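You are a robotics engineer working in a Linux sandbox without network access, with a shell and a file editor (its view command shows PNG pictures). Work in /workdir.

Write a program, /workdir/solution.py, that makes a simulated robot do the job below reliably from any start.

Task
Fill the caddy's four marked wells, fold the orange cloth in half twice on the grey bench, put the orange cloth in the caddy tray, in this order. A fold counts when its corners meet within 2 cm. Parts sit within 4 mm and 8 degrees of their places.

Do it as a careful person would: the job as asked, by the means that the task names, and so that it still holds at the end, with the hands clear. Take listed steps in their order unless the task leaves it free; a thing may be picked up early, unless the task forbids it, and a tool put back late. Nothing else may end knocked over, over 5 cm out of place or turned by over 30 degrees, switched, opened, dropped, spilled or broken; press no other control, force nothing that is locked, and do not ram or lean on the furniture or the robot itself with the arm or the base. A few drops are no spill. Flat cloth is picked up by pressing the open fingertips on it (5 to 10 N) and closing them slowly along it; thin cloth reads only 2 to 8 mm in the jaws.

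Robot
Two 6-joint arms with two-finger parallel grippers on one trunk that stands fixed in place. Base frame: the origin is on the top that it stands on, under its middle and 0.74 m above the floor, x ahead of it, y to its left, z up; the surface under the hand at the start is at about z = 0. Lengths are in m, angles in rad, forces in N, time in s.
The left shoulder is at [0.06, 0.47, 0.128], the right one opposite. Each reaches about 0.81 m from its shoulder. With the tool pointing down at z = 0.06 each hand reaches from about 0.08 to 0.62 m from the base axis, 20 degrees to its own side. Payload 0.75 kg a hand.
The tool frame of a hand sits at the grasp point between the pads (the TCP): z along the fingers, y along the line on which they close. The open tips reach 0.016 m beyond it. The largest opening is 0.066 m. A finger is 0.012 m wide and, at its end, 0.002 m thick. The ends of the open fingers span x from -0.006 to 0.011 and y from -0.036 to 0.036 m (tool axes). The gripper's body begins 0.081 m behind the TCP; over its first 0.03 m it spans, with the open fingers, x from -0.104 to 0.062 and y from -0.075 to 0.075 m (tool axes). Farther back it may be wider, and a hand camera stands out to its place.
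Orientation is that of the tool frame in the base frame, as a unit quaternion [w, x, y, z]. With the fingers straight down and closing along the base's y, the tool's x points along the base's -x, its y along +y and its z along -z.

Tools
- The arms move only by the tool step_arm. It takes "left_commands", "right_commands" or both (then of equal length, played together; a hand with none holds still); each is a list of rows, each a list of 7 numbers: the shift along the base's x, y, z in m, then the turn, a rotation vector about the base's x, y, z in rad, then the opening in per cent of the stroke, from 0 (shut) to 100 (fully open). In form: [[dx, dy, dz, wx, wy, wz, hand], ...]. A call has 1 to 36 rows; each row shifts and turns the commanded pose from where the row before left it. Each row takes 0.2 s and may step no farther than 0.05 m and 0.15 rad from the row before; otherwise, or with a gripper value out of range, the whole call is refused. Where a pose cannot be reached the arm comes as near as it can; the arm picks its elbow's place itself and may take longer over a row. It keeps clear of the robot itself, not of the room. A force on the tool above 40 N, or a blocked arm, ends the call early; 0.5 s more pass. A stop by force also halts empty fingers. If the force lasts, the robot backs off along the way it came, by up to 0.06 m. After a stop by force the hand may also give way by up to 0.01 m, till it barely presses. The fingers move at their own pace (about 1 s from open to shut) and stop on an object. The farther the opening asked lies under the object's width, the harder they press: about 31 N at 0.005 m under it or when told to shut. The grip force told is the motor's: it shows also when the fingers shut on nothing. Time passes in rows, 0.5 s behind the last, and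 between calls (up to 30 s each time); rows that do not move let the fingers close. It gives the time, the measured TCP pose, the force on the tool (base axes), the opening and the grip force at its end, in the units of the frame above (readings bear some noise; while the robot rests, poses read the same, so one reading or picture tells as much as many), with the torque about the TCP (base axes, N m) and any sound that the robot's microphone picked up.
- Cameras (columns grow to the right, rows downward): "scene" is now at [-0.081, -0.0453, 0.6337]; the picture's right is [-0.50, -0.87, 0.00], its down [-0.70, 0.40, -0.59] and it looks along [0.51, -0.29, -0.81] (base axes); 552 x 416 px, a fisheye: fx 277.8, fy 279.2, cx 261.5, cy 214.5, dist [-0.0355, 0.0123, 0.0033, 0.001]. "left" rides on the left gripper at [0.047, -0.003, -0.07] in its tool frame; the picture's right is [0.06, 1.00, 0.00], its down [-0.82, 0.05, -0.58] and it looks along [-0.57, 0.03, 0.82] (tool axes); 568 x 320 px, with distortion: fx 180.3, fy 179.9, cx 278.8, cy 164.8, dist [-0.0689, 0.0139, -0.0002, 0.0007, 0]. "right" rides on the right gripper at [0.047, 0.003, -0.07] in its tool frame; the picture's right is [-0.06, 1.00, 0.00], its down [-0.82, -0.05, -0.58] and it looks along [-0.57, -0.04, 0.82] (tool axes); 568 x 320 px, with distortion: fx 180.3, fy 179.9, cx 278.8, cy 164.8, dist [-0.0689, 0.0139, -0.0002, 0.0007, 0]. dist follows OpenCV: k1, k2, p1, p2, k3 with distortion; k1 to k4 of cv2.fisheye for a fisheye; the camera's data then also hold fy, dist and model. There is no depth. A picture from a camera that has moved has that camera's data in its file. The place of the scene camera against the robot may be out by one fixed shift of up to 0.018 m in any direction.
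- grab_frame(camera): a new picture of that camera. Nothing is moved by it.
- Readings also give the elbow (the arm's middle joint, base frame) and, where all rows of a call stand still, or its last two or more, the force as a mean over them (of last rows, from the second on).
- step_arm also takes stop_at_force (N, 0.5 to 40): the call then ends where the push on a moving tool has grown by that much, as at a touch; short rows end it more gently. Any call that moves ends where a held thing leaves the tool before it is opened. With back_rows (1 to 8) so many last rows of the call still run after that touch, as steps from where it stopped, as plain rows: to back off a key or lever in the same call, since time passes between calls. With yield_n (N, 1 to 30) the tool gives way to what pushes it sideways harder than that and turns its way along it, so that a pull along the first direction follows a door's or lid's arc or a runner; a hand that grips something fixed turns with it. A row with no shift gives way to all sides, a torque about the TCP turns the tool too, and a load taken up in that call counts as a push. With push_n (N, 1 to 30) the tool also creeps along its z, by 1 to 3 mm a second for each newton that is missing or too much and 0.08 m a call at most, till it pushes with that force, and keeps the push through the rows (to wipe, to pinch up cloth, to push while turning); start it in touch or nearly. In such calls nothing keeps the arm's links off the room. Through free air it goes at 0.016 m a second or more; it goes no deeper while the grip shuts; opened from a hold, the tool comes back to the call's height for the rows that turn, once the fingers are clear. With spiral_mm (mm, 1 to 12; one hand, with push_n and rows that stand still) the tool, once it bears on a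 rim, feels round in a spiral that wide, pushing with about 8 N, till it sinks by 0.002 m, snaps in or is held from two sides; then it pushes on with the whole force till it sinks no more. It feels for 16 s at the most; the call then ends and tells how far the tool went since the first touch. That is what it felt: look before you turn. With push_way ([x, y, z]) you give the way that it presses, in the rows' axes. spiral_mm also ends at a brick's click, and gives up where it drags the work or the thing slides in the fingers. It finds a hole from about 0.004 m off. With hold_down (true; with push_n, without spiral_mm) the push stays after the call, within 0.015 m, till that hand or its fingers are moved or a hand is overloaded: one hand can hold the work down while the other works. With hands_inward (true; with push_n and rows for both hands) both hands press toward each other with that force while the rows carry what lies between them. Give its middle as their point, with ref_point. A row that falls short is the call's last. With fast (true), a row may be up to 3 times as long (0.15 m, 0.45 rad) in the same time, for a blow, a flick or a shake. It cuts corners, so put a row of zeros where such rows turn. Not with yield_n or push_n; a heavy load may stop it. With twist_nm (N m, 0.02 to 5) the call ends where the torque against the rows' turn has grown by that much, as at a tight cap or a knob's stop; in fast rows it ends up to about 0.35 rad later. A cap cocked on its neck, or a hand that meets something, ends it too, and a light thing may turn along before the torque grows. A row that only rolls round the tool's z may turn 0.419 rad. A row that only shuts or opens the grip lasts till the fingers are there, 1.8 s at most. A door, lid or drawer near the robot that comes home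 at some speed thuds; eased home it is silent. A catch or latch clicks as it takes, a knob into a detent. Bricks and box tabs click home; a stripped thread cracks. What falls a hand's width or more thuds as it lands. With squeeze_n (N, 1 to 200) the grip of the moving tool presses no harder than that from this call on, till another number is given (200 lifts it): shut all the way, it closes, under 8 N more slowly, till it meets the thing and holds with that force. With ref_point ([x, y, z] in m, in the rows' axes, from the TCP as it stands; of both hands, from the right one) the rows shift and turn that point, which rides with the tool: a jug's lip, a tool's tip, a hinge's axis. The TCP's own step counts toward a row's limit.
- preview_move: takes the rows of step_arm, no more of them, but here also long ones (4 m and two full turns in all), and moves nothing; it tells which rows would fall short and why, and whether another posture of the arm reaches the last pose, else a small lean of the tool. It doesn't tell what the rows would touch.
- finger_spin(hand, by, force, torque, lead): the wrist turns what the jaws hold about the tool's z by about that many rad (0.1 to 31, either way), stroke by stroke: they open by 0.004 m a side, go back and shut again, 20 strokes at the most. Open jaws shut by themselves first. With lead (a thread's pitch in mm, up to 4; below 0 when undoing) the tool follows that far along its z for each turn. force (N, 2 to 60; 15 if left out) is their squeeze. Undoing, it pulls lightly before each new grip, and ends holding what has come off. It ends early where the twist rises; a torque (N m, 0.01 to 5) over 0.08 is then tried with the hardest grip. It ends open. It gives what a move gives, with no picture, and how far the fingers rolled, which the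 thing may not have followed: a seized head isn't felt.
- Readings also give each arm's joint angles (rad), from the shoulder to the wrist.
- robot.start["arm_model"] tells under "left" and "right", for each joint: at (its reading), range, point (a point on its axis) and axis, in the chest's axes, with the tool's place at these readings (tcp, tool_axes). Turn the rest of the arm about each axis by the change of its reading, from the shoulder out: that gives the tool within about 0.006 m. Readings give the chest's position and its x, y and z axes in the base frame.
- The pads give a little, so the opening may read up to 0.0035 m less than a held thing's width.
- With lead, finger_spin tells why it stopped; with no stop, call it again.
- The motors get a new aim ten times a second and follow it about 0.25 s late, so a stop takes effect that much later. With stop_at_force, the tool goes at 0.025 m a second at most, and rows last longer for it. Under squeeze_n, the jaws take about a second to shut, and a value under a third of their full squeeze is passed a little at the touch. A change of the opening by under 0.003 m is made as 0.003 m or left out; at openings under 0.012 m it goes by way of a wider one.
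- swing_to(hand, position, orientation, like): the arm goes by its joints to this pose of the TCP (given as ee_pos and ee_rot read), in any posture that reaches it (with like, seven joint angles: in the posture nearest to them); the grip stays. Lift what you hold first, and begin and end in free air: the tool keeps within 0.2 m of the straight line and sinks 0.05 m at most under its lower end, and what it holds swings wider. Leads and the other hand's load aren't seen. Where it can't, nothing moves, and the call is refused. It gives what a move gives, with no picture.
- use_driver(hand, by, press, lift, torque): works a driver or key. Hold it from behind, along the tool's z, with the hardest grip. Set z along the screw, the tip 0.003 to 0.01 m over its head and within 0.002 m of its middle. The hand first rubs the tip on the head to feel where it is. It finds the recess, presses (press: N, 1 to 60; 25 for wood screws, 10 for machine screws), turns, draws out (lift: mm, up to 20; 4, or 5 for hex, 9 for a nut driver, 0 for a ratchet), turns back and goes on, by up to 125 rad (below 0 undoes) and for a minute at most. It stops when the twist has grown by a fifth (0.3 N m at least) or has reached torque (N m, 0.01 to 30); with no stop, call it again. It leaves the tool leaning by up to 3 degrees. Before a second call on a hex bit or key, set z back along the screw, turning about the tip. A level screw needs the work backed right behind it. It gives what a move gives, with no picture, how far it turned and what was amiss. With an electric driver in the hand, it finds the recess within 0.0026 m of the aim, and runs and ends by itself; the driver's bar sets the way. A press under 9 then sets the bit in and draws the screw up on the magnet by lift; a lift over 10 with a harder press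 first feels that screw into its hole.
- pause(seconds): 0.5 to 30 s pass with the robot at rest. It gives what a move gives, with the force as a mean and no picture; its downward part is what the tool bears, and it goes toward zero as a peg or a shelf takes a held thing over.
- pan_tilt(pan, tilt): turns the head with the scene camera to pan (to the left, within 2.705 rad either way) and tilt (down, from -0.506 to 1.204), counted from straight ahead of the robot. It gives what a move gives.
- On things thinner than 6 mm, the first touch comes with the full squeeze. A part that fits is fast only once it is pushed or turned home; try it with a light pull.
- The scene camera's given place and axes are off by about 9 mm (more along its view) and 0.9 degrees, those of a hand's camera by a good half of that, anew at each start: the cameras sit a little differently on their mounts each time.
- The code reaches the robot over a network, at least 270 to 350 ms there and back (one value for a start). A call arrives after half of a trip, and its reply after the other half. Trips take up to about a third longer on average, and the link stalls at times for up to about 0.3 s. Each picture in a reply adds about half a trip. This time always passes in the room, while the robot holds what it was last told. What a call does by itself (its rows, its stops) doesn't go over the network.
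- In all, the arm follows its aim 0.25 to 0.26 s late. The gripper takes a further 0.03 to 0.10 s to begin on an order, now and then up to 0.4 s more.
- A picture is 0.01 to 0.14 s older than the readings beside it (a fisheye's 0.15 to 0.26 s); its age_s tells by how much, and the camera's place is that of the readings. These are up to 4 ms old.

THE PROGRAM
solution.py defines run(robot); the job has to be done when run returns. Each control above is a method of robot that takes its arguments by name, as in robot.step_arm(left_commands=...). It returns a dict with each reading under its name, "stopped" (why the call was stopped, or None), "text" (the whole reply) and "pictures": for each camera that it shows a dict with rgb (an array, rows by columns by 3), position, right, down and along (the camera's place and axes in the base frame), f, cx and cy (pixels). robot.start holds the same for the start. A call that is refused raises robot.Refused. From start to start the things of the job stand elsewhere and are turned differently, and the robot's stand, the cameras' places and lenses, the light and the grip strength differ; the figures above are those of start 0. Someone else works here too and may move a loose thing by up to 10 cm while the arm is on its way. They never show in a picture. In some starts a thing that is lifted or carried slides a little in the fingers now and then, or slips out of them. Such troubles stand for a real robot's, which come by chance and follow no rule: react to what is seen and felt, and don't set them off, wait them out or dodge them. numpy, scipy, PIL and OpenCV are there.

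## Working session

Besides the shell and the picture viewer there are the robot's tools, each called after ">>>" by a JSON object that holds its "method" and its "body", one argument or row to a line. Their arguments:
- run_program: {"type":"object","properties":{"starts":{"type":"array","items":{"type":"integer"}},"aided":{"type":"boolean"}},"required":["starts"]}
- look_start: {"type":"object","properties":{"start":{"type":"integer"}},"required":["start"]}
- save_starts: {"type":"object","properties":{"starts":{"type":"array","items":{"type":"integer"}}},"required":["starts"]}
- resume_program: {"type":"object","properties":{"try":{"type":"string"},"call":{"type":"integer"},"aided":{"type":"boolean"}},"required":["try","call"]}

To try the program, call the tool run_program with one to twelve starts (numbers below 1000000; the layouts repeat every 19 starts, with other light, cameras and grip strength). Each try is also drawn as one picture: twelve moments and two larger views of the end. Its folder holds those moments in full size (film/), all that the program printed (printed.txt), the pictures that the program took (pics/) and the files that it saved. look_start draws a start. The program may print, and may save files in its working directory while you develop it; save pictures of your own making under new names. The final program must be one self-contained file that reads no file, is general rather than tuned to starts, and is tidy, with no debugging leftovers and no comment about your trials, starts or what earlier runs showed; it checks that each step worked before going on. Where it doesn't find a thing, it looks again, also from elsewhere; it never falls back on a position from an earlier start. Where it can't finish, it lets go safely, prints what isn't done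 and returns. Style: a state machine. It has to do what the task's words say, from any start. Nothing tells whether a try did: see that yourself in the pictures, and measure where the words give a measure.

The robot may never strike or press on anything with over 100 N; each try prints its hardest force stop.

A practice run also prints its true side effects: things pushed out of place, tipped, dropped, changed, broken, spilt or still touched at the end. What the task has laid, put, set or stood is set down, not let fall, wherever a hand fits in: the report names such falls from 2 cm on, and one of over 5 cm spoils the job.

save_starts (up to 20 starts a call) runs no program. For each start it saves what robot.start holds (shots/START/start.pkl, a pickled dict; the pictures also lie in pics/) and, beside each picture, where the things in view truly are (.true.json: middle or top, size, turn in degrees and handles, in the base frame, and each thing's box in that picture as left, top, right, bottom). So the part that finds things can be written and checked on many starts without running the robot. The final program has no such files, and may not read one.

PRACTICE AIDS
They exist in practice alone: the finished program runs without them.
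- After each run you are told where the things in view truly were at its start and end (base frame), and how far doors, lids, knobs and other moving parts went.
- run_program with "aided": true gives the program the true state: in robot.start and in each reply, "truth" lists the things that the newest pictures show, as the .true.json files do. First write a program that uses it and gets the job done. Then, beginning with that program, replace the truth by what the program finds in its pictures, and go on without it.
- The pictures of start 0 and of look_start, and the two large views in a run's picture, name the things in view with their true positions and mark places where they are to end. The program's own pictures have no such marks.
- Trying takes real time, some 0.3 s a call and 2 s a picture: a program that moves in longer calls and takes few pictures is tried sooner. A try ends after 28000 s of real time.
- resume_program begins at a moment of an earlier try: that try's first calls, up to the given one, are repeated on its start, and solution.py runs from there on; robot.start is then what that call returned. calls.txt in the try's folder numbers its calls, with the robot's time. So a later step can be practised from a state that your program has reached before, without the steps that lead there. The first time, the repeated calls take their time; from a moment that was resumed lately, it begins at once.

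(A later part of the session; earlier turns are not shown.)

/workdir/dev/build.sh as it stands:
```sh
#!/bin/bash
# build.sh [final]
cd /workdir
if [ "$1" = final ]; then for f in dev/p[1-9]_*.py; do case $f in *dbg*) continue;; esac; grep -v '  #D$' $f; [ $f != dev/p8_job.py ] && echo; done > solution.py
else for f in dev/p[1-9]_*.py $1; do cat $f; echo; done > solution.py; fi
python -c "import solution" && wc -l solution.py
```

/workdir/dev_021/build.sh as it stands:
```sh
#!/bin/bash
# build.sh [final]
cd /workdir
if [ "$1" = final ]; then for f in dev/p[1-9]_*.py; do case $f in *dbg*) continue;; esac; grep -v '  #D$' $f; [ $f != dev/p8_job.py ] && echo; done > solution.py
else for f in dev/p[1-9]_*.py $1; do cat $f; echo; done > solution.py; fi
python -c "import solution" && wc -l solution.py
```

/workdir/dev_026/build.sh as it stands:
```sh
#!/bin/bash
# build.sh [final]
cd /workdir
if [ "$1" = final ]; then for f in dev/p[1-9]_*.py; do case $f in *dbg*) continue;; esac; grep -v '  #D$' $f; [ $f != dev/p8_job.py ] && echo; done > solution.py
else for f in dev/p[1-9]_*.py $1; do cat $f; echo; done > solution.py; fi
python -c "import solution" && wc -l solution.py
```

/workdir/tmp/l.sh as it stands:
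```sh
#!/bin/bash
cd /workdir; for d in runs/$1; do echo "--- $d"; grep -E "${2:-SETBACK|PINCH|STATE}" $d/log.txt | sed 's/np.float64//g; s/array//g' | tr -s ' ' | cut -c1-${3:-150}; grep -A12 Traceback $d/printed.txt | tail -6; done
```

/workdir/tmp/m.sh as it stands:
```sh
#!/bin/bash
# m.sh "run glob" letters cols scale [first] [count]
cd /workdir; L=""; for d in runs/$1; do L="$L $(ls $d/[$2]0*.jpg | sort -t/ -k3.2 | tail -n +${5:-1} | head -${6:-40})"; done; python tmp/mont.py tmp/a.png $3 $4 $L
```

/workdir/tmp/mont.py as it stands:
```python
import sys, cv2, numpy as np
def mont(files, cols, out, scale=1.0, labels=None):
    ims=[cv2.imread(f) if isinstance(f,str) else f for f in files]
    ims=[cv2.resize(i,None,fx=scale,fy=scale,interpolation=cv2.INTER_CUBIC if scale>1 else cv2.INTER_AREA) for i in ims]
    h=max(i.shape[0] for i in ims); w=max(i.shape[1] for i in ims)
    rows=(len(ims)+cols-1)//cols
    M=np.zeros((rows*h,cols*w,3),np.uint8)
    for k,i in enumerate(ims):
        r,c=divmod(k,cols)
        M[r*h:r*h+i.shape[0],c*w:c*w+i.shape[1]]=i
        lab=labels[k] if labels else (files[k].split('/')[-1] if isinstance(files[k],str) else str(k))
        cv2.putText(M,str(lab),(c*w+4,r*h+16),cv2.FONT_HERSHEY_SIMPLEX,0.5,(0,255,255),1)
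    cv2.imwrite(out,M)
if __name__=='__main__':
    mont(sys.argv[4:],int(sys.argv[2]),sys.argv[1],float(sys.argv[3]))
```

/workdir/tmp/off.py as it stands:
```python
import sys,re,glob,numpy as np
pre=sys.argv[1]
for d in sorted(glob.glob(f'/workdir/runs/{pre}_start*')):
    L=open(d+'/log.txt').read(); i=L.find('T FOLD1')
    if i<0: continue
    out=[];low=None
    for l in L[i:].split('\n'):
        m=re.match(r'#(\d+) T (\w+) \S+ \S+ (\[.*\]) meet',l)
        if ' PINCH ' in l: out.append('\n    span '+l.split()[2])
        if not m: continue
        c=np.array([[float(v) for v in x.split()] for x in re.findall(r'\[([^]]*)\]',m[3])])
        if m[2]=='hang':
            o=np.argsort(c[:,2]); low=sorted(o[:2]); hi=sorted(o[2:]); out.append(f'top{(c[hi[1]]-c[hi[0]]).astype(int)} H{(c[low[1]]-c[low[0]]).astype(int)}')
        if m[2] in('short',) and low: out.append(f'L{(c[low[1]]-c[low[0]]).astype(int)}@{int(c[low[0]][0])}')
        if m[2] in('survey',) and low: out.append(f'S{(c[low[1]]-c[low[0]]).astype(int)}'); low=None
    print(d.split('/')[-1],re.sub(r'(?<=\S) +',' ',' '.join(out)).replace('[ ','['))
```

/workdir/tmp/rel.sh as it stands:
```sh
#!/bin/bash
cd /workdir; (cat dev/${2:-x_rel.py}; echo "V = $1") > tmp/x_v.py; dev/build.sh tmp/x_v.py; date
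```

```bash
cd /workdir && tmp/l.sh '036*' "OFF|touch|closed|HOLD|PINCH|LOWER|corner|SETB|STOP|tips|T " 220; tmp/m.sh '036*' w 3 0.9 3
```

```text
--- runs/036_start7
#7 T survey 0.49 0.018 [252 206 3] [251 205 1] [526 214 6] [520 213 11] meet [2, 7]
#12 corner left 0.92 0.94 [0.2504 0.2069 0. ] off [-8. 7. 0.] vis 2.8 used 2.8 true (1, ([ 1, -2, 1]))
#13 corner right 0.67 0.84 [0.2513 0.0811 0. ] off [-11. 9. 0.] vis 0.1 used 0.1 true (1, ([ 0, 124, 1]))
#13 OFF before top [-1. -1. -2.] low [-6. -1. 5.] [526. 214. 6.] [252. 206. 3.]
#17 touch left [ 0.4 -0.6 2.1]
#18 touch right [1.2 0.9 0.2]
#20 closed left [16.1 -2.1 1.6] 0.0044
#21 closed right [15.3 6.7 0.6] 0.0029
#22 OFF closed top [ 4. -7. 0.] low [-6. -1. 5.] [518. 215. 5.] [269. 204. 9.]
#23 OFF peeled top [ 2. -7. -3.] low [-6. 0. 5.] [521. 216. 5.] [293. 208. 29.]
#23 PINCH 75
#25 HOLD left 0.0021 33.3 (1, ([ 1, 12, -2]))
#25 HOLD right 0.0029 7.7 (1, ([ 3, 97, 5]))
#26 OFF pulled top [ 1. -6. -3.] low [-6. 0. 5.] [431. 223. 5.] [184. 206. 34.]
#27 OFF arc (0.025, 0.056) top [ 1. -6. -3.] low [-6. 0. 5.] [431. 223. 5.] [203. 208. 54.]
#28 OFF arc (0.0675, 0.092) top [ 2. -7. -3.] low [-6. -1. 5.] [431. 224. 5.] [247. 205. 95.]
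#29 OFF arc (0.125, 0.11) top [ 2. -6. -3.] low [-6. -2. 5.] [426. 226. 5.] [304. 203. 112.]
#30 OFF arc (0.1875, 0.1) top [ 1. -7. -3.] low [-6. -2. 5.] [426. 226. 5.] [367. 203. 101.]
#31 OFF arc (0.222, 0.068) top [ 2. -6. -2.] low [-6. -2. 5.] [426. 226. 5.] [399. 202. 68.]
#36 T down 0.22 0.038 [422 223 22] [424 217 20] [426 227 1] [421 229 8] meet [6, 8, 15, 17, 21, 21]
#36 tips [([0.422 , 0.2045, 0.0205]), ([0.4295, 0.1293, 0.0221])] [0.0021, 0.0027] [([0.426, 0.226, 0. ]), ([0.437, 0.104, 0. ])]
#39 T open 0.24 0.038 [418 220 37] [427 215 17] [426 227 1] [420 231 8] meet [10, 19, 20, 22, 31, 37]
#41 T out (0, 0, 0.06) 0.27 0.038 [458 234 7] [443 217 7] [426 227 1] [419 232 2] meet [8, 20, 22, 28, 33, 39]
#44 T FOLD2 0.27 0.038 [458 234 7] [443 217 7] [426 227 1] [419 232 2] meet [8, 20, 22, 28, 33, 39]
```

View /workdir/tmp/a.png

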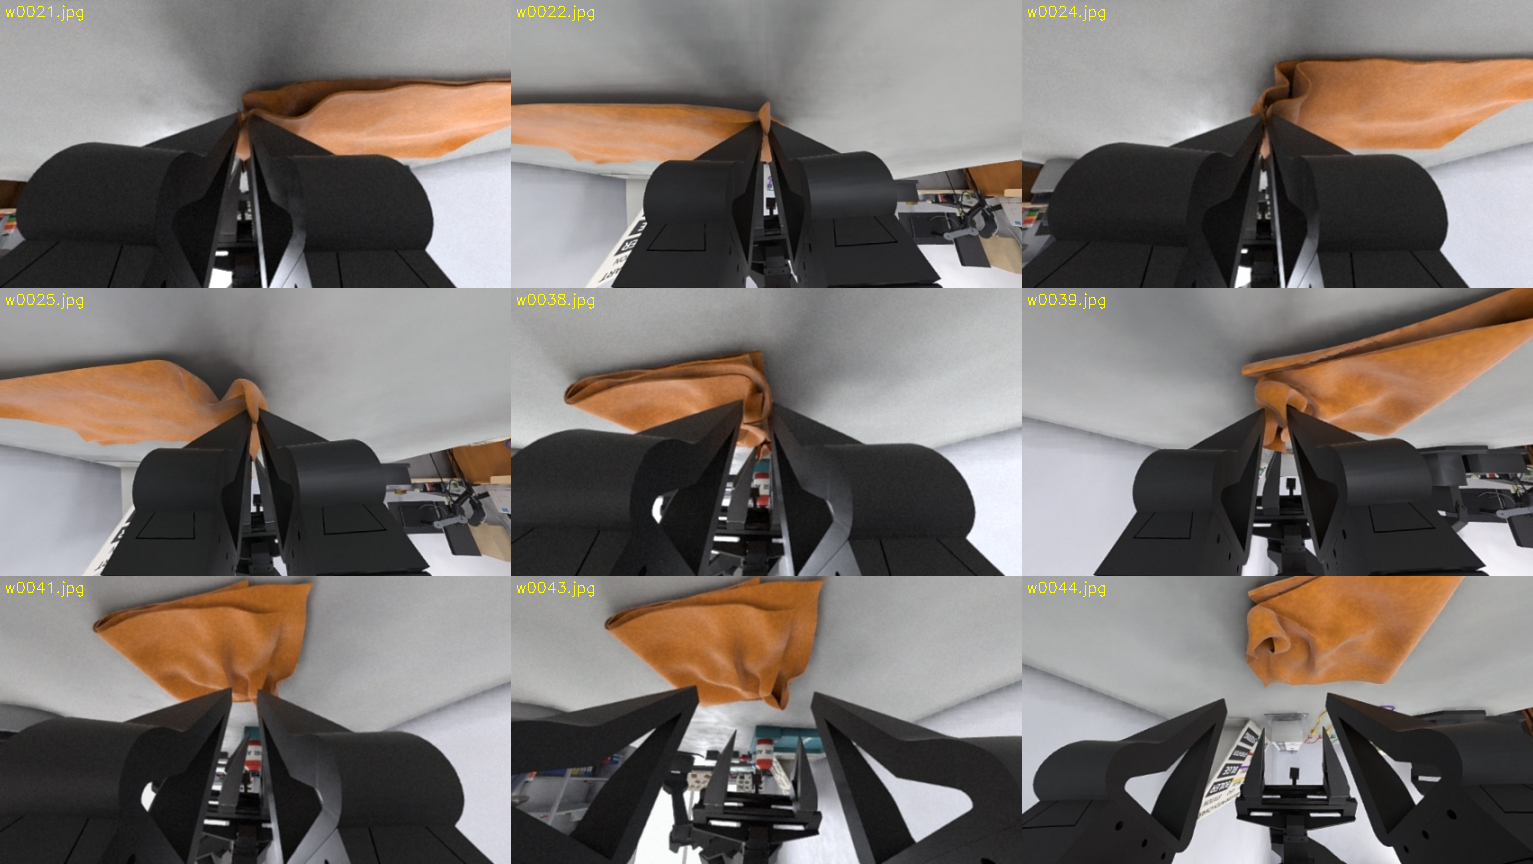

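```bash
cd /workdir && tmp/rel.sh "dict(lean=0.6, across=0.016, inner=0.026, jaws=0.042, adv=0.026, dip=0.05, x0=0.18, arc=[(0.025,0.056),(0.0675,0.088),(0.115,0.10),(0.165,0.088),(0.195,0.06)], z=0.021, open=0.016, out=[(0.02,0,-0.002),(0.025,0,-0.002),(0,0,0.06)], set=dict(short=0.034))" x_flip.py
```

```text
1911 solution.py
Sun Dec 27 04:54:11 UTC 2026
```

>>> {"method": "resume_program", "body": {
  "try": "031_start7",
  "call": 251,
  "aided": true
}}

```text
start 7: the program ran to its end; ended at 536 s after 46 calls; force stops 0; side effects: none; picture: runs/037_start7/film.png
truly, at the start (base frame, m): teal caddy middle [0.529, -0.148, 0.014], turned 85.0 degrees; small spray bottle middle [0.457, 0.096, 0.05], turned 63.0 degrees; lens brush middle [0.273, -0.11, 0.048], turned 42.0 degrees; swab tube middle [0.235, -0.026, 0.04], turned -132.0 degrees; air duster can middle [0.123, -0.139, 0.05], turned 26.0 degrees; orange cloth middle [0.307, 0.12, 0.019], its own corners [[0.244, 0.206, 0.03], [0.286, 0.12, 0.001], [0.255, 0.084, 0.006], [0.375, 0.183, 0.001]], 26% lying open; grey bench top [0.341, -0.025, 0.0], turned -90.0 degrees; caddy tray top [0.557, -0.151, 0.004], turned 85.0 degrees; white panel meter middle [0.326, -0.36, 0.021], turned -90.0 degrees; black panel meter middle [0.246, -0.36, 0.021], turned -90.0 degrees; grey panel meter middle [0.406, -0.36, 0.021], turned -90.0 degrees; yellow patch lead middle [0.326, 0.434, 0.003]; purple patch lead middle [0.238, 0.434, 0.003]; black pointer knob middle [0.298, -0.438, 0.01], turned -90.0 degrees; red mushroom head middle [0.364, -0.438, 0.013], turned -90.0 degrees; blue pointer knob middle [0.237, -0.438, 0.01], turned -90.0 degrees
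truly, at the end (base frame, m): teal caddy middle [0.528, -0.149, 0.014], turned 84.0 degrees; small spray bottle middle [0.423, -0.214, 0.054], turned 43.0 degrees; lens brush middle [0.428, -0.163, 0.052], turned 48.0 degrees; swab tube middle [0.433, -0.117, 0.044], turned -123.0 degrees; air duster can middle [0.437, -0.067, 0.054], turned 7.0 degrees; orange cloth middle [0.37, 0.144, 0.006], its own corners [[0.43, 0.221, 0.013], [0.333, 0.154, 0.009], [0.428, 0.218, 0.003], [0.421, 0.222, 0.009]], 26% lying open; grey bench top [0.341, -0.025, 0.0], turned -90.0 degrees; caddy tray top [0.556, -0.151, 0.004], turned 84.0 degrees; yellow patch lead middle [0.326, 0.434, 0.003]; purple patch lead middle [0.238, 0.434, 0.003]; yellow network plug middle [0.347, 0.569, 0.007], turned 0.0 degrees; yellow network plug middle [0.305, 0.569, 0.007], turned 0.0 degrees; purple network plug middle [0.259, 0.569, 0.007], turned 0.0 degrees; purple network plug middle [0.217, 0.569, 0.007], turned 0.0 degrees; patch chart middle [0.615, 0.61, 0.133], turned -90.0 degrees
```

```bash
cd /workdir && tmp/l.sh '037*' "OFF (cl|pull|arc .0.19)|closed|HOLD|PINCH|LOWER|SETB|STOP|tips|T " 220; tmp/m.sh '037*' w 3 0.9 3; python tmp/off.py 031
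```

```text
--- runs/037_start7
#7 T survey 0.49 0.018 [252 206 3] [251 205 1] [526 214 6] [520 213 11] meet [2, 7]
#20 closed left [25. -1.1 1.8] 0.0019
#21 closed right [17.3 8.4 0.8] 0.004
#22 OFF closed top [ 1. -10. -13.] low [-6. -1. 5.] [519. 216. 5.] [278. 207. 14.]
#23 PINCH 74
#25 HOLD left 0.0019 32.6 (0, ([-1, 22, 10]))
#25 HOLD right 0.0038 8.6 (1, ([-41, 76, -12]))
#26 OFF pulled top [-20. -19. -38.] low [-6. 0. 5.] [433. 216. 5.] [182. 210. 43.]
#31 OFF arc (0.195, 0.06) top [-68. -94. -55.] low [-6. -1. 5.] [428. 218. 5.] [371. 206. 70.]
#34 T down 0.25 0.036 [397 215 33] [324 136 21] [428 218 5] [422 219 12] meet [9, 32, 41]
#34 tips [([0.3971, 0.1933, 0.0214]), ([0.4045, 0.1197, 0.0211])] [0.0019, 0.0038] [([0.428, 0.218, 0. ]), ([0.439, 0.096, 0. ])]
#37 T open 0.25 0.034 [396 218 30] [323 137 17] [428 218 4] [421 219 11] meet [9, 31, 41]
#39 T out (0.02, 0, -0.002) 0.25 0.029 [427 218 20] [326 138 17] [428 218 3] [422 220 11] meet [10, 10, 17]
#41 T out (0.025, 0, -0.002) 0.26 0.027 [430 221 13] [333 154 9] [428 218 3] [421 222 9] meet [9, 10, 10]
#43 T out (0, 0, 0.06) 0.26 0.027 [430 221 13] [333 154 9] [428 218 3] [421 222 9] meet [9, 10, 10]
#46 T FOLD2 0.26 0.027 [430 221 13] [333 154 9] [428 218 3] [421 222 9] meet [9, 10, 10]
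031_start0 
    span 92 top[-7 12 -15] H[3 6 20] L[59 53 0]@306 top[-6 12 -15] H[4 -1 19] L[52 56 0]@305 top[-6 13 -15] H[3 0 19] L[52 51 0]@307 S[-15 28 -4] 
    span 58 top[-2 6 -10] H[-18 10 22] L[28 -15 11]@379 top[-2 7 -10] H[-2 5 20] L[30 -16 10]@359 top[-2 7 -10] H[1 7 21] L[30 -13 8]@356 S[-16 1 2] 
    span 75 top[-5 6 -16] H[8 14 38] L[54 33 2]@344 top[-5 6 -17] H[20 21 36] L[58 37 1]@340 top[-5 6 -17] H[16 16 33] L[49 32 1]@342 S[49 32 1]
031_start13 
    span 79 top[-3 5 -18] H[35 14 17] L[38 33 4]@318 top[-5 0 -19] H[45 24 14] L[36 31 2]@319 top[-5 -1 -19] H[43 22 14] L[44 31 2]@317 S[-13 -100 0] 
    span 146 top[-13 170 -11] H[-12 59 -161] L[-23 67 -17]@415 top[-8 157 -16] H[-14 37 -156] L[-13 29 -10]@387 top[-5 164 -12] H[-1 33 -157] L[-10 27 -6]@387 S[79 2 0] 
    span 91 top[-39 103 39] H[4 12 -149] L[5 -20 -7]@417 top[-36 95 42] H[-7 17 -149] L[-16 -8 -12]@421 top[-36 95 34] H[-6 5 -151] L[-19 -9 -11]@419
031_start18 
    span 76 top[14 -106 -106] H[-14 79 76] L[148 86 0]@243 S[-63 17 -1]
031_start3 
    span 104 top[-4 10 -12] H[2 1 21] L[55 16 1]@304 top[-4 10 -11] H[8 -6 21] L[47 8 0]@306 top[-3 10 -11] H[18 -11 21] L[45 5 0]@308 S[-4 -20 -3] 
    span 92 top[-9 3 -29] H[1 -13 11] L[25 -27 -3]@419 top[-9 3 -30] H[19 -25 11] L[36 -34 -3]@413 top[-7 3 -31] H[6 -11 12] L[27 -24 -3]@411 S[-8 -21 0] 
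    span 96 top[-12 17 -18] H[28 -31 17] L[89 -23 0]@317 top[-11 16 -18] H[42 -35 17] L[97 -24 0]@315 top[-11 17 -18] H[39 -30 16] L[99 -26 0]@315 S[-4 -25 -2] 
    span 105
031_start7 
    span 64 top[2 -3 -6] H[-1 7 18] L[43 32 2]@334 top[2 -4 -7] H[-3 12 22] L[39 28 2]@329 top[1 -5 -7] H[-3 8 20] L[38 33 2]@326 S[39 32 2]
031_start8 
    span 94 top[5 -7 7] H[13 17 0] L[10 9 -9]@341 top[5 -8 7] H[16 0 -1] L[8 9 -10]@338 S[9 8 -5]
031_start9 
    span 68 top[-4 4 -14] H[3 -4 10] S[26 2 0] 
    span 54 top[-3 -4 -2] H[19 -9 14] L[47 2 -6]@320 top[-2 -3 -6] H[25 -19 16] L[47 -4 -7]@323 top[-1 -2 -7] H[26 -16 16] L[48 -11 -8]@327 S[31 36 11] 
    span 73
```

View /workdir/tmp/a.png

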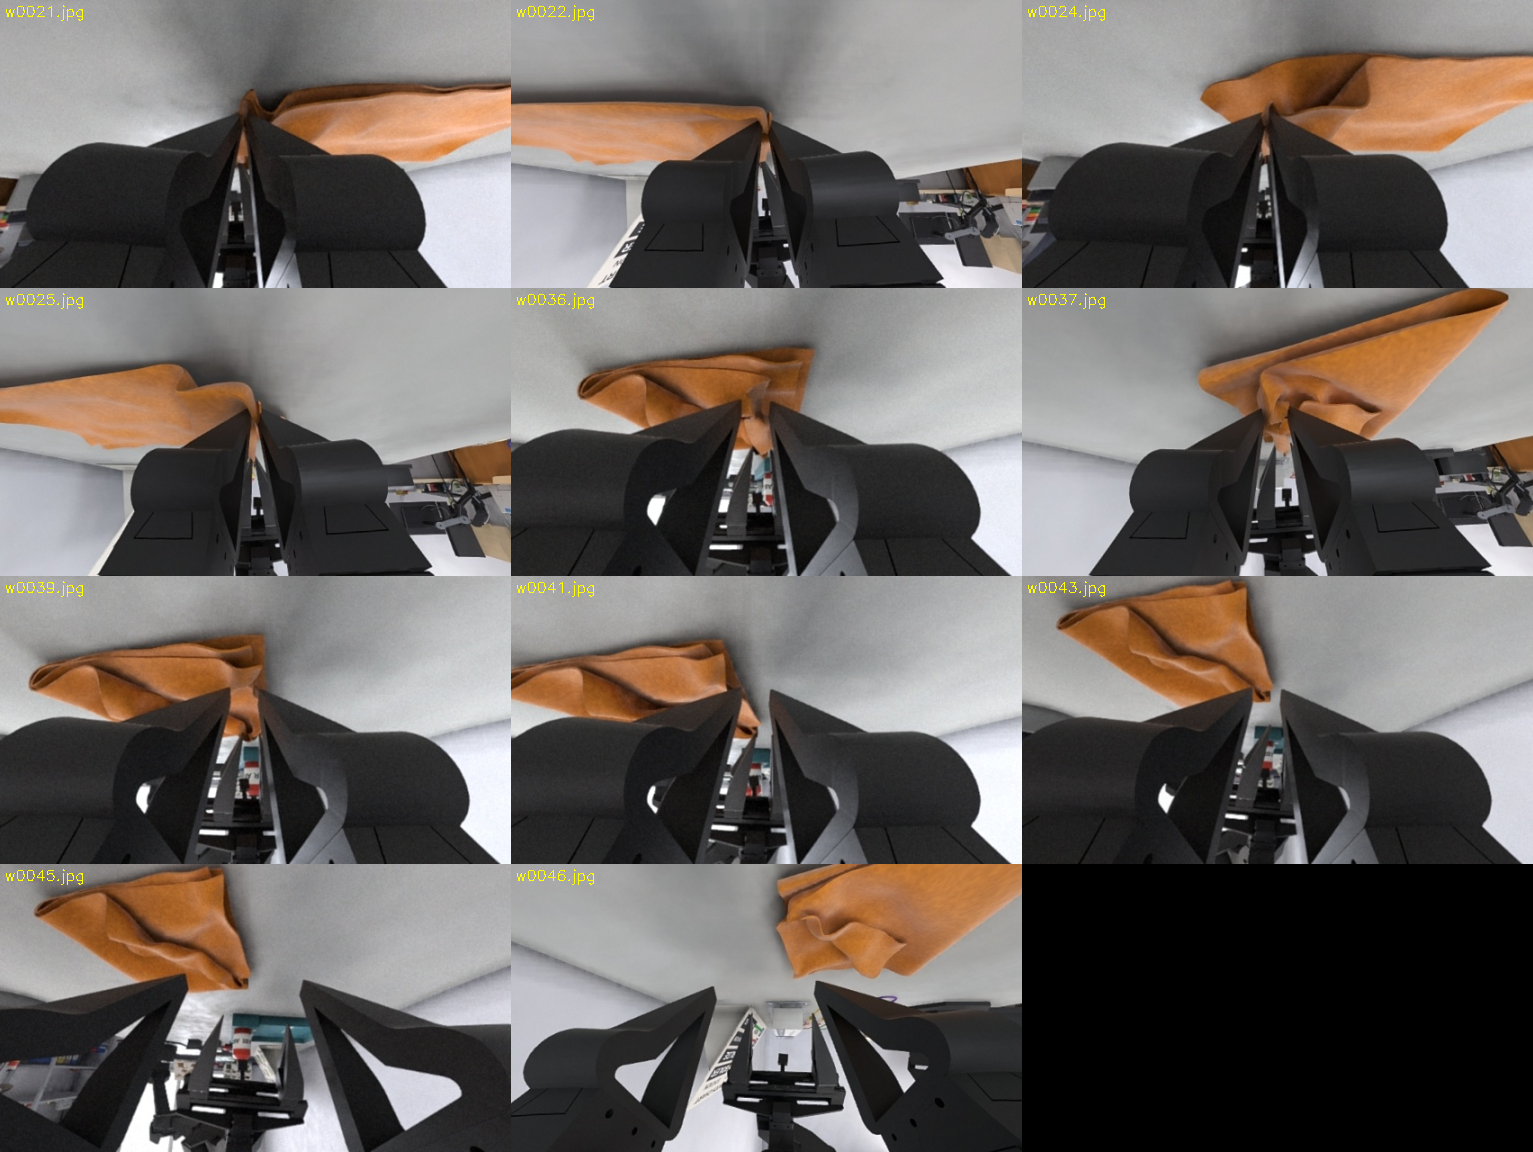

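```bash
cd /workdir && for s in 0 3 7 8 9 13 18; do echo "--- $s"; grep -E "T FOLD1|TURN|T survey|AREA" runs/031_start$s/log.txt | sed -n '/FOLD1/,$p' | head -7 | sed -E 's/ +/ /g' | cut -c1-190; done
```

```text
--- 0
#164 T FOLD1 0.51 0.015 [ 311 -103 15] [302 -99 1] [314 172 5] [310 163 13] meet [12, 17]
#167 AREA 0.51 1 [(np.float64(0.6), 281), (np.float64(1.2), 131), (np.float64(0.9), 274), (np.float64(0.5), 137)] [(np.float64(0.8), 0), (np.float64(0.9), 178)]
#167 T survey 0.51 0.015 [ 311 -103 15] [302 -99 1] [314 172 5] [310 163 13] meet [12, 17]
#167 TURN -87 left 0.3 [0.3827 0.0361 0. ] [0.3875 0.03 0. ]
#176 AREA 0.47 1 [(np.float64(2.0), 241), (np.float64(1.5), 134), (np.float64(2.6), 275), (np.float64(0.3), 138)] [(np.float64(2.6), 132), (np.float64(5.5), -47)]
#176 T survey 0.47 0.029 [268 -43 14] [265 -36 1] [471 144 5] [462 140 13] meet [12, 15]
#209 AREA 0.48 1 [(np.float64(2.7), 142), (np.float64(2.6), 256), (np.float64(1.3), 131), (np.float64(1.8), 262)] [(np.float64(2.3), -83), (np.float64(3.7), 99)]
--- 3
#285 T FOLD1 0.51 0.015 [313 -30 15] [307 -32 1] [277 240 5] [276 232 5] meet [8, 15]
#288 AREA 0.52 1 [(np.float64(0.3), 286), (np.float64(0.5), 141), (np.float64(0.5), 277), (np.float64(0.3), 136)] [(np.float64(0.5), -175), (np.float64(0.9), 4)]
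#288 T survey 0.51 0.015 [313 -30 15] [307 -32 1] [277 240 5] [276 232 5] meet [8, 15]
#288 TURN -93 left 0.4 [0.3627 0.1035 0. ] [0.3875 0.12 0. ]
#297 AREA 0.51 1 [(np.float64(1.4), 132), (np.float64(0.4), 280), (np.float64(0.3), 138), (np.float64(0.8), 283)] [(np.float64(0.5), 105), (np.float64(1.1), -74)]
#297 T survey 0.51 0.015 [250 138 15] [248 144 1] [514 217 5] [505 215 5] meet [9, 15]
#332 AREA 0.47 1 [(np.float64(1.1), 142), (np.float64(0.8), 256), (np.float64(1.2), 129), (np.float64(1.6), 262)] [(np.float64(1.9), 85), (np.float64(2.1), -98)]
--- 7
#230 T FOLD1 0.49 0.018 [314 -13 3] [314 -15 1] [298 260 6] [299 254 11] meet [2, 7]
#233 AREA 0.51 1 [(np.float64(0.8), 283), (np.float64(0.9), 136), (np.float64(0.7), 274), (np.float64(0.6), 142)] [(np.float64(0.7), -177), (np.float64(1.1), 5)]
#233 T survey 0.49 0.018 [314 -13 3] [314 -15 1] [298 260 6] [299 254 11] meet [2, 7]
#233 TURN -91 left 0.3 [0.385 0.1213 0. ] [0.3875 0.13 0. ]
#242 AREA 0.49 1 [(np.float64(2.1), 123), (np.float64(0.6), 279), (np.float64(0.7), 124), (np.float64(1.5), 290)] [(np.float64(0.7), 98), (np.float64(2.5), -82)]
#242 T survey 0.49 0.017 [244 194 3] [243 194 1] [517 234 5] [512 232 10] meet [2, 7]
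#242 TURN -10 left 0.3 [0.3882 0.1497 0. ] [0.3875 0.135 0. ]
--- 8
#198 T FOLD1 0.51 0.024 [290 -20 1] [306 253 1] [320 256 3] [295 -16 6] meet [8, 14]
#201 AREA 0.51 1 [(np.float64(0.4), 282), (np.float64(1.1), 138), (np.float64(1.3), 275), (np.float64(0.3), 135)] [(np.float64(0.6), -3), (np.float64(1.3), 177)]
#201 T survey 0.51 0.024 [290 -20 1] [306 253 1] [320 256 3] [295 -16 6] meet [8, 14]
#201 TURN -89 left 0.3 [0.3638 0.1125 0. ] [0.3875 0.105 0. ]
#210 AREA 0.5 1 [(np.float64(0.6), 274), (np.float64(4.6), 134), (np.float64(4.3), 268), (np.float64(0.2), 138)] [(np.float64(0.6), -68), (np.float64(4.4), 111)]
#210 T survey 0.5 0.023 [244 102 1] [499 200 1] [506 190 2] [251 100 7] meet [9, 12]
#243 AREA 0.22 2 [(np.float64(0.6), 141), (np.float64(2.6), 115), (np.float64(1.4), 147), (np.float64(0.4), 114)] []
--- 9
#215 T FOLD1 0.51 0.021 [307 -2 12] [300 -8 1] [301 266 6] [307 261 9] meet [8, 14]
#218 AREA 0.53 1 [(np.float64(0.4), 284), (np.float64(0.8), 138), (np.float64(0.4), 277), (np.float64(0.2), 142)] [(np.float64(0.4), 180), (np.float64(0.7), 1)]
#218 T survey 0.51 0.021 [307 -2 12] [300 -8 1] [301 266 6] [307 261 9] meet [8, 14]
#218 TURN -89 left 0.3 [0.3749 0.1305 0. ] [0.3875 0.12 0. ]
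#227 AREA 0.52 1 [(np.float64(2.4), 135), (np.float64(0.8), 283), (np.float64(0.6), 137), (np.float64(1.1), 289)] [(np.float64(1.1), 96), (np.float64(2.0), -84)]
#227 T survey 0.51 0.02 [249 176 12] [242 182 1] [517 204 6] [513 197 9] meet [8, 14]
#250 AREA 0.4 1 [(np.float64(3.2), 125), (np.float64(12.5), 146), (np.float64(1.3), 124), (np.float64(20.9), 261)] []
--- 13
#191 T FOLD1 0.5 0.015 [298 -17 3] [298 -18 1] [275 256 4] [278 250 4] meet [2, 6]
#194 AREA 0.5 1 [(np.float64(0.7), 280), (np.float64(0.7), 137), (np.float64(0.7), 274), (np.float64(0.8), 138)] [(np.float64(0.7), -176), (np.float64(0.9), 4)]
#194 T survey 0.5 0.015 [298 -17 3] [298 -18 1] [275 256 4] [278 250 4] meet [2, 6]
#194 TURN -92 left 0.3 [0.358 0.1235 0. ] [0.3875 0.12 0. ]
#203 AREA 0.47 1 [(np.float64(0.9), 134), (np.float64(0.8), 256), (np.float64(0.5), 129), (np.float64(1.2), 280)] [(np.float64(1.3), -59), (np.float64(2.0), 122)]
#203 T survey 0.49 0.022 [239 105 3] [240 105 1] [455 243 4] [454 236 4] meet [2, 7]
#240 AREA 0.22 1 [(np.float64(10.8), 44), (np.float64(9.2), 155), (np.float64(10.0), 100), (np.float64(13.9), 141)] []
--- 18
#185 T FOLD1 0.5 0.016 [ 306 -121 2] [ 307 -124 1] [286 148 5] [291 143 5] meet [3, 7]
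#188 AREA 0.5 1 [(np.float64(0.3), 279), (np.float64(0.5), 137), (np.float64(0.5), 269), (np.float64(0.4), 133)] [(np.float64(0.4), 3), (np.float64(0.7), -176)]
#188 T survey 0.5 0.016 [ 306 -121 2] [ 307 -124 1] [286 148 5] [291 143 5] meet [3, 7]
#188 TURN -91 left 0.4 [0.3731 0.0146 0. ] [0.3875 0.005 0. ]
#197 AREA 0.48 1 [(np.float64(1.0), 131), (np.float64(1.2), 275), (np.float64(0.8), 131), (np.float64(1.5), 255)] [(np.float64(1.2), 130), (np.float64(2.7), -50)]
#197 T survey 0.48 0.021 [252 -41 2] [250 -44 1] [461 133 4] [461 124 4] meet [3, 9]
#226 AREA 0.5 1 [(np.float64(10.1), 162), (np.float64(4.3), 220), (np.float64(3.0), 110), (np.float64(1.9), 270)] [(np.float64(2.0), -97)]
```

```bash
cd /workdir && cat tmp/after.py; python tmp/after.py 031 "T FOLD1" 2 s 6 0.62 0 3 7 8 9 13 18
```

```text
# after.py PREFIX regex offsets letters cols scale starts...: debug pictures near the first log line matching
import sys,re,glob,os
sys.path.insert(0,'/workdir/tmp')
from mont import mont
pre,rx,count,letters,cols,scale=sys.argv[1:7]; fs=[];lb=[]
for s in sys.argv[7:]:
    r=f'/workdir/runs/{pre}_start{s}'; m=re.search(rf'^#(\d+) .*{rx}',open(r+'/log.txt').read(),re.M)
    if not m: continue
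    f=sorted((x for x in glob.glob(f'{r}/[{letters}]0*.jpg') if int(x[-8:-4])>=int(m[1])),key=lambda x:x[-8:-4])[:int(count)]
    fs+=f; lb+=[f'{s}:{x[-9:-4]}' for x in f]
mont(fs,int(cols),'/workdir/tmp/a.png',float(scale),lb)
```

View /workdir/tmp/a.png

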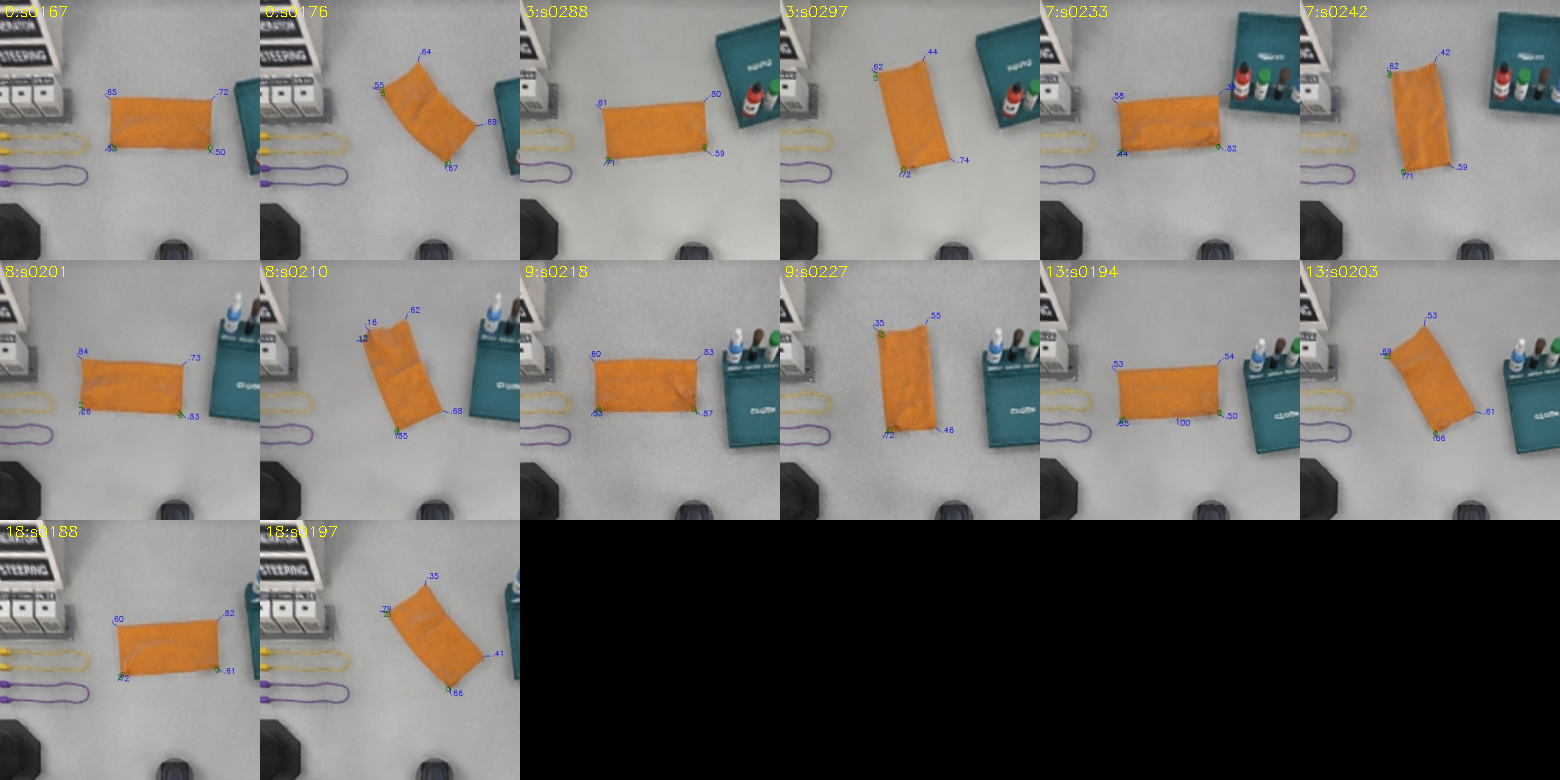

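```bash
cd /workdir && python tmp/after.py 031 "survey_cloth" 14 s 7 0.54 4 12 17; for s in 4 12 17; do echo "--- $s"; grep -E "STATE (drag|lift|spread)|AREA|DRAG" runs/031_start$s/log.txt | sed -E 's/np.float64//g; s/array//g; s/ +/ /g; s/Corner\(score=\(?([0-9.]{4})[0-9]*\)?, tip=/\1 /; s/, inward=\([^)]*\)\)//' | grep -E "DRAG|lift|spread" | cut -c1-90 | tr '\n' ';' | cut -c1-1500; echo; done
```

```text
--- 4
#123 DRAG 0.62 ([0.4332, 0.2691, 0. ]) [0.62 0.125 0. ];#137 DRAG 0.37 ([0.3581, 0.1908, 0. ]) [0.15 0.06 0. ];#151 DRAG 0.48 ([0.4794, 0.1333, 0. ]) [0.62 0.12 0. ];#165 == STATE lift_cloth 291.2 air duster;#179 == STATE spread_cloth 315.1 air duster;#186 DRAG 0.20 ([ 0.4868, -0.0316, 0. ]) [0.62 0.12 0. ];#199 DRAG 0.30 ([ 0.385 , -0.0562, 0. ]) [0.15 0.06 0. ];#213 DRAG 0.09 ([ 0.3519, -0.0045, 0. ]) [0.15 0.06 0. ];#227 DRAG 0.12 ([0.4296, 0.0578, 0. ]) [0.62 0.105 0. ];#240 DRAG 0.66 ([0.347 , 0.0186, 0. ]) [0.15 0.06 0. ];#254 DRAG 0.48 ([0.4583, 0.0891, 0. ]) [0.62 0.11 0. ];#267 DRAG 0.81 ([0.3118, 0.0635, 0. ]) [0.15 0.06 0. ];#281 DRAG 0.23 ([0.4279, 0.0368, 0. ]) [0.62 0.115 0. ];#295 DRAG 0.17 ([0.3801, 0.1681, 0. ]) [0.15 0.06 0. ];#309 DRAG 0.50 ([0.386 , 0.1645, 0. ]) [0.62 0.12 0. ];

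--- 12
#175 DRAG 0.38 ([0.5333, 0.2653, 0. ]) [0.62 0.165 0. ];#187 DRAG 0.37 ([0.4014, 0.1408, 0. ]) [0.15 0.06 0. ];#200 DRAG 0.79 ([0.3065, 0.2219, 0. ]) [0.62 0.16 0. ];#214 DRAG 0.61 ([0.4138, 0.0044, 0. ]) [0.15 0.06 0. ];#227 DRAG 0.58 ([ 0.3926, -0.0255, 0. ]) [0.62 0.15 0. ];#242 DRAG 0.58 ([0.3335, 0.2029, 0. ]) [0.15 0.06 0. ];#256 DRAG 0.69 ([0.409, 0.217, 0. ]) [0.62 0.15 0. ];#270 DRAG 0.50 ([0.3273, 0.2038, 0. ]) [0.15 0.06 0. ];#284 DRAG 0.69 ([0.41 , 0.2056, 0. ]) [0.62 0.145 0. ];#298 DRAG 0.26 ([0.4814, 0.2466, 0. ]) [0.15 0.06 0. ];#311 DRAG 0.61 ([0.441 , 0.0474, 0. ]) [0.62 0.14 0. ];#325 DRAG 0.60 ([0.3889, 0.2773, 0. ]) [0.15 0.06 0. ];#339 == STATE lift_cloth 670.0 air duster;#365 == STATE spread_cloth 731.7 air duster;#366 == STATE spread_cloth 733.4 air duster;

--- 17
#185 DRAG 0.26 ([0.4193, 0.1848, 0. ]) [0.62 0.165 0. ];#199 DRAG 0.50 ([0.4851, 0.2192, 0. ]) [0.62 0.165 0. ];#212 DRAG 0.48 ([0.3872, 0.2326, 0. ]) [0.15 0.06 0. ];#226 DRAG 0.38 ([0.4054, 0.0644, 0. ]) [0.62 0.165 0. ];#239 DRAG 0.62 ([0.324 , 0.1989, 0. ]) [0.15 0.06 0. ];#253 DRAG 0.20 ([0.3671, 0.1989, 0. ]) [0.62 0.165 0. ];#267 DRAG 0.24 ([ 0.4224, -0.0007, 0. ]) [0.15 0.06 0. ];#280 DRAG 0.08 ([0.3774, 0.1076, 0. ]) [0.62 0.165 0. ];#293 DRAG 0.43 ([0.4059, 0.0513, 0. ]) [0.15 0.06 0. ];#306 DRAG 0.62 ([0.1786, 0.2366, 0. ]) [0.62 0.165 0. ];#320 DRAG 0.36 ([0.4592, 0.2653, 0. ]) [0.15 0.06 0. ];#333 DRAG 0.09 ([0.3182, 0.1319, 0. ]) [0.62 0.165 0. ];#347 DRAG 0.32 ([0.578 , 0.0101, 0. ]) [0.15 0.06 0. ];#361 DRAG 0.18 ([0.3186, 0.2325, 0. ]) [0.62 0.165 0. ];
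```

View /workdir/tmp/a.png

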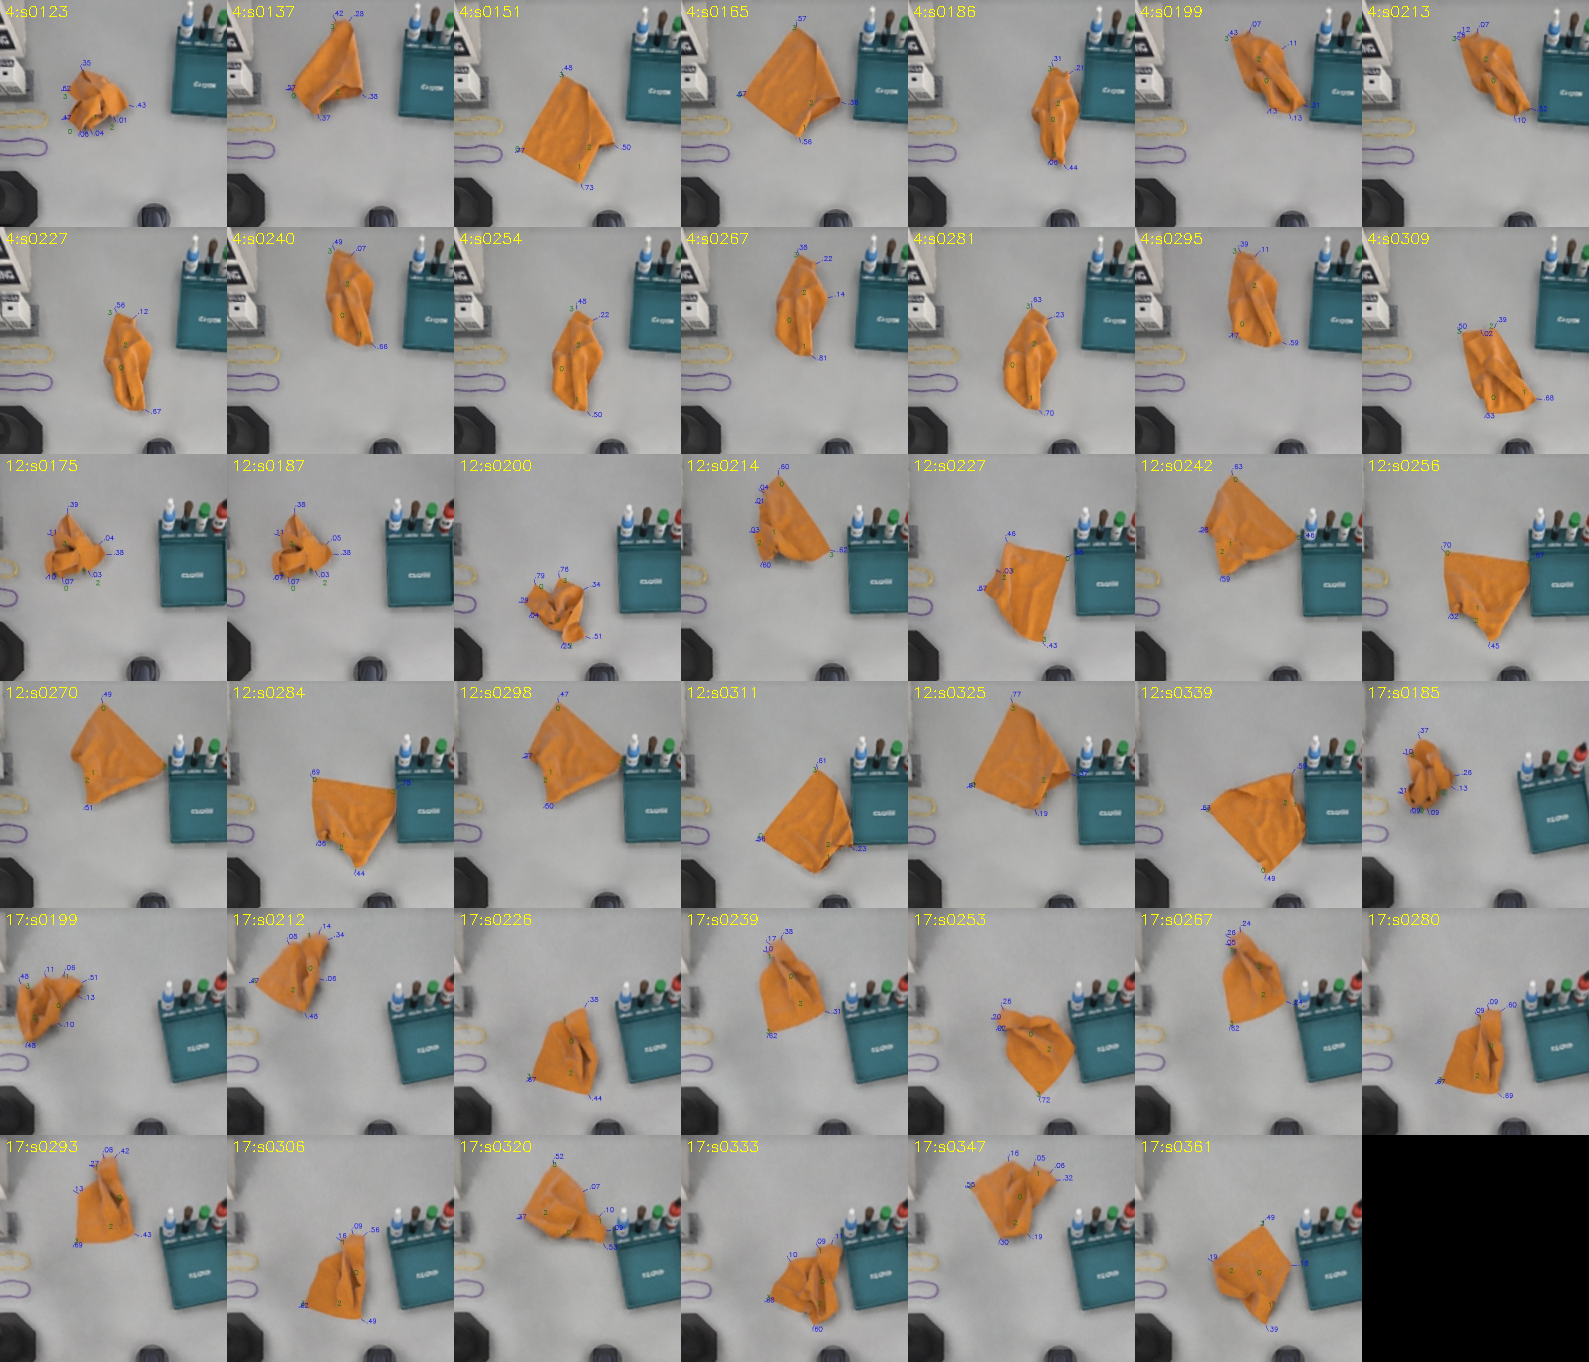

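```bash
cd /workdir && grep -E "STATE (drag|lift|spread)|LOWER|PINCH" runs/031_start15/log.txt | sed -E 's/np.float64//g; s/array//g; s/ +/ /g; s/ air duster//' | cut -c1-110 | head -40; python tmp/after.py 031 "STATE lift_cloth" 32 h 8 0.46 15
```

```text
#131 == STATE drag_cloth 246.2
#145 == STATE drag_cloth 273.9
#159 == STATE lift_cloth 300.1
#170 PINCH 240 {'left': 0.019, 'right': 0.019}
#183 == STATE spread_cloth 361.4
#190 == STATE lift_cloth 384.5
#201 PINCH 220 {'left': 0.019, 'right': 0.019}
#214 == STATE spread_cloth 439.3
#221 == STATE drag_cloth 457.9
#234 == STATE drag_cloth 484.6
#248 == STATE drag_cloth 514.0
#261 == STATE lift_cloth 538.8
#273 PINCH 262 {'left': 0.019, 'right': 0.019}
#279 == STATE lift_cloth 568.2
#292 PINCH 230 {'left': 0.019, 'right': 0.019}
#295 == STATE spread_cloth 594.5
#302 == STATE lift_cloth 613.9
#313 PINCH 220 {'left': 0.019, 'right': 0.019}
#322 LOWER 257 [((0.14), (1, ([-3, -4, 1]))), ((0.81), (0, ([-1, 1, 1])))]
#327 LOWER 255 [((0.12), (1, ([ 2, -4, 1]))), ((0.87), (0, ([-1, 0, 1])))]
#328 == STATE spread_cloth 673.7
#335 == STATE lift_cloth 692.5
#346 PINCH 218 {'left': 0.019, 'right': 0.019}
#351 LOWER 261 [((0.17), (1, ([-5, -4, 1]))), ((0.88), (0, ([-1, 0, 1])))]
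#356 LOWER 259 [((0.15), (1, ([-4, -3, 1]))), ((0.9), (0, ([-1, 0, 1])))]
#361 LOWER 259 [((0.14), (1, ([-2, -4, 1]))), ((0.86), (0, ([-1, 0, 1])))]
#362 == STATE spread_cloth 752.9
#369 == STATE lift_cloth 771.7
#380 PINCH 213 {'left': 0.019, 'right': 0.019}
#385 LOWER 258 [((0.15), (1, ([-6, -4, 1]))), ((0.85), (0, ([-1, 0, 1])))]
#390 LOWER 259 [((0.14), (1, ([-5, -5, 1]))), ((0.82), (0, ([-1, 0, 1])))]
#395 LOWER 256 [((0.13), (1, ([-2, -3, 1]))), ((0.84), (0, ([-1, 0, 1])))]
#396 == STATE spread_cloth 831.9
#403 == STATE lift_cloth 850.6
#414 PINCH 226 {'left': 0.019, 'right': 0.019}
```

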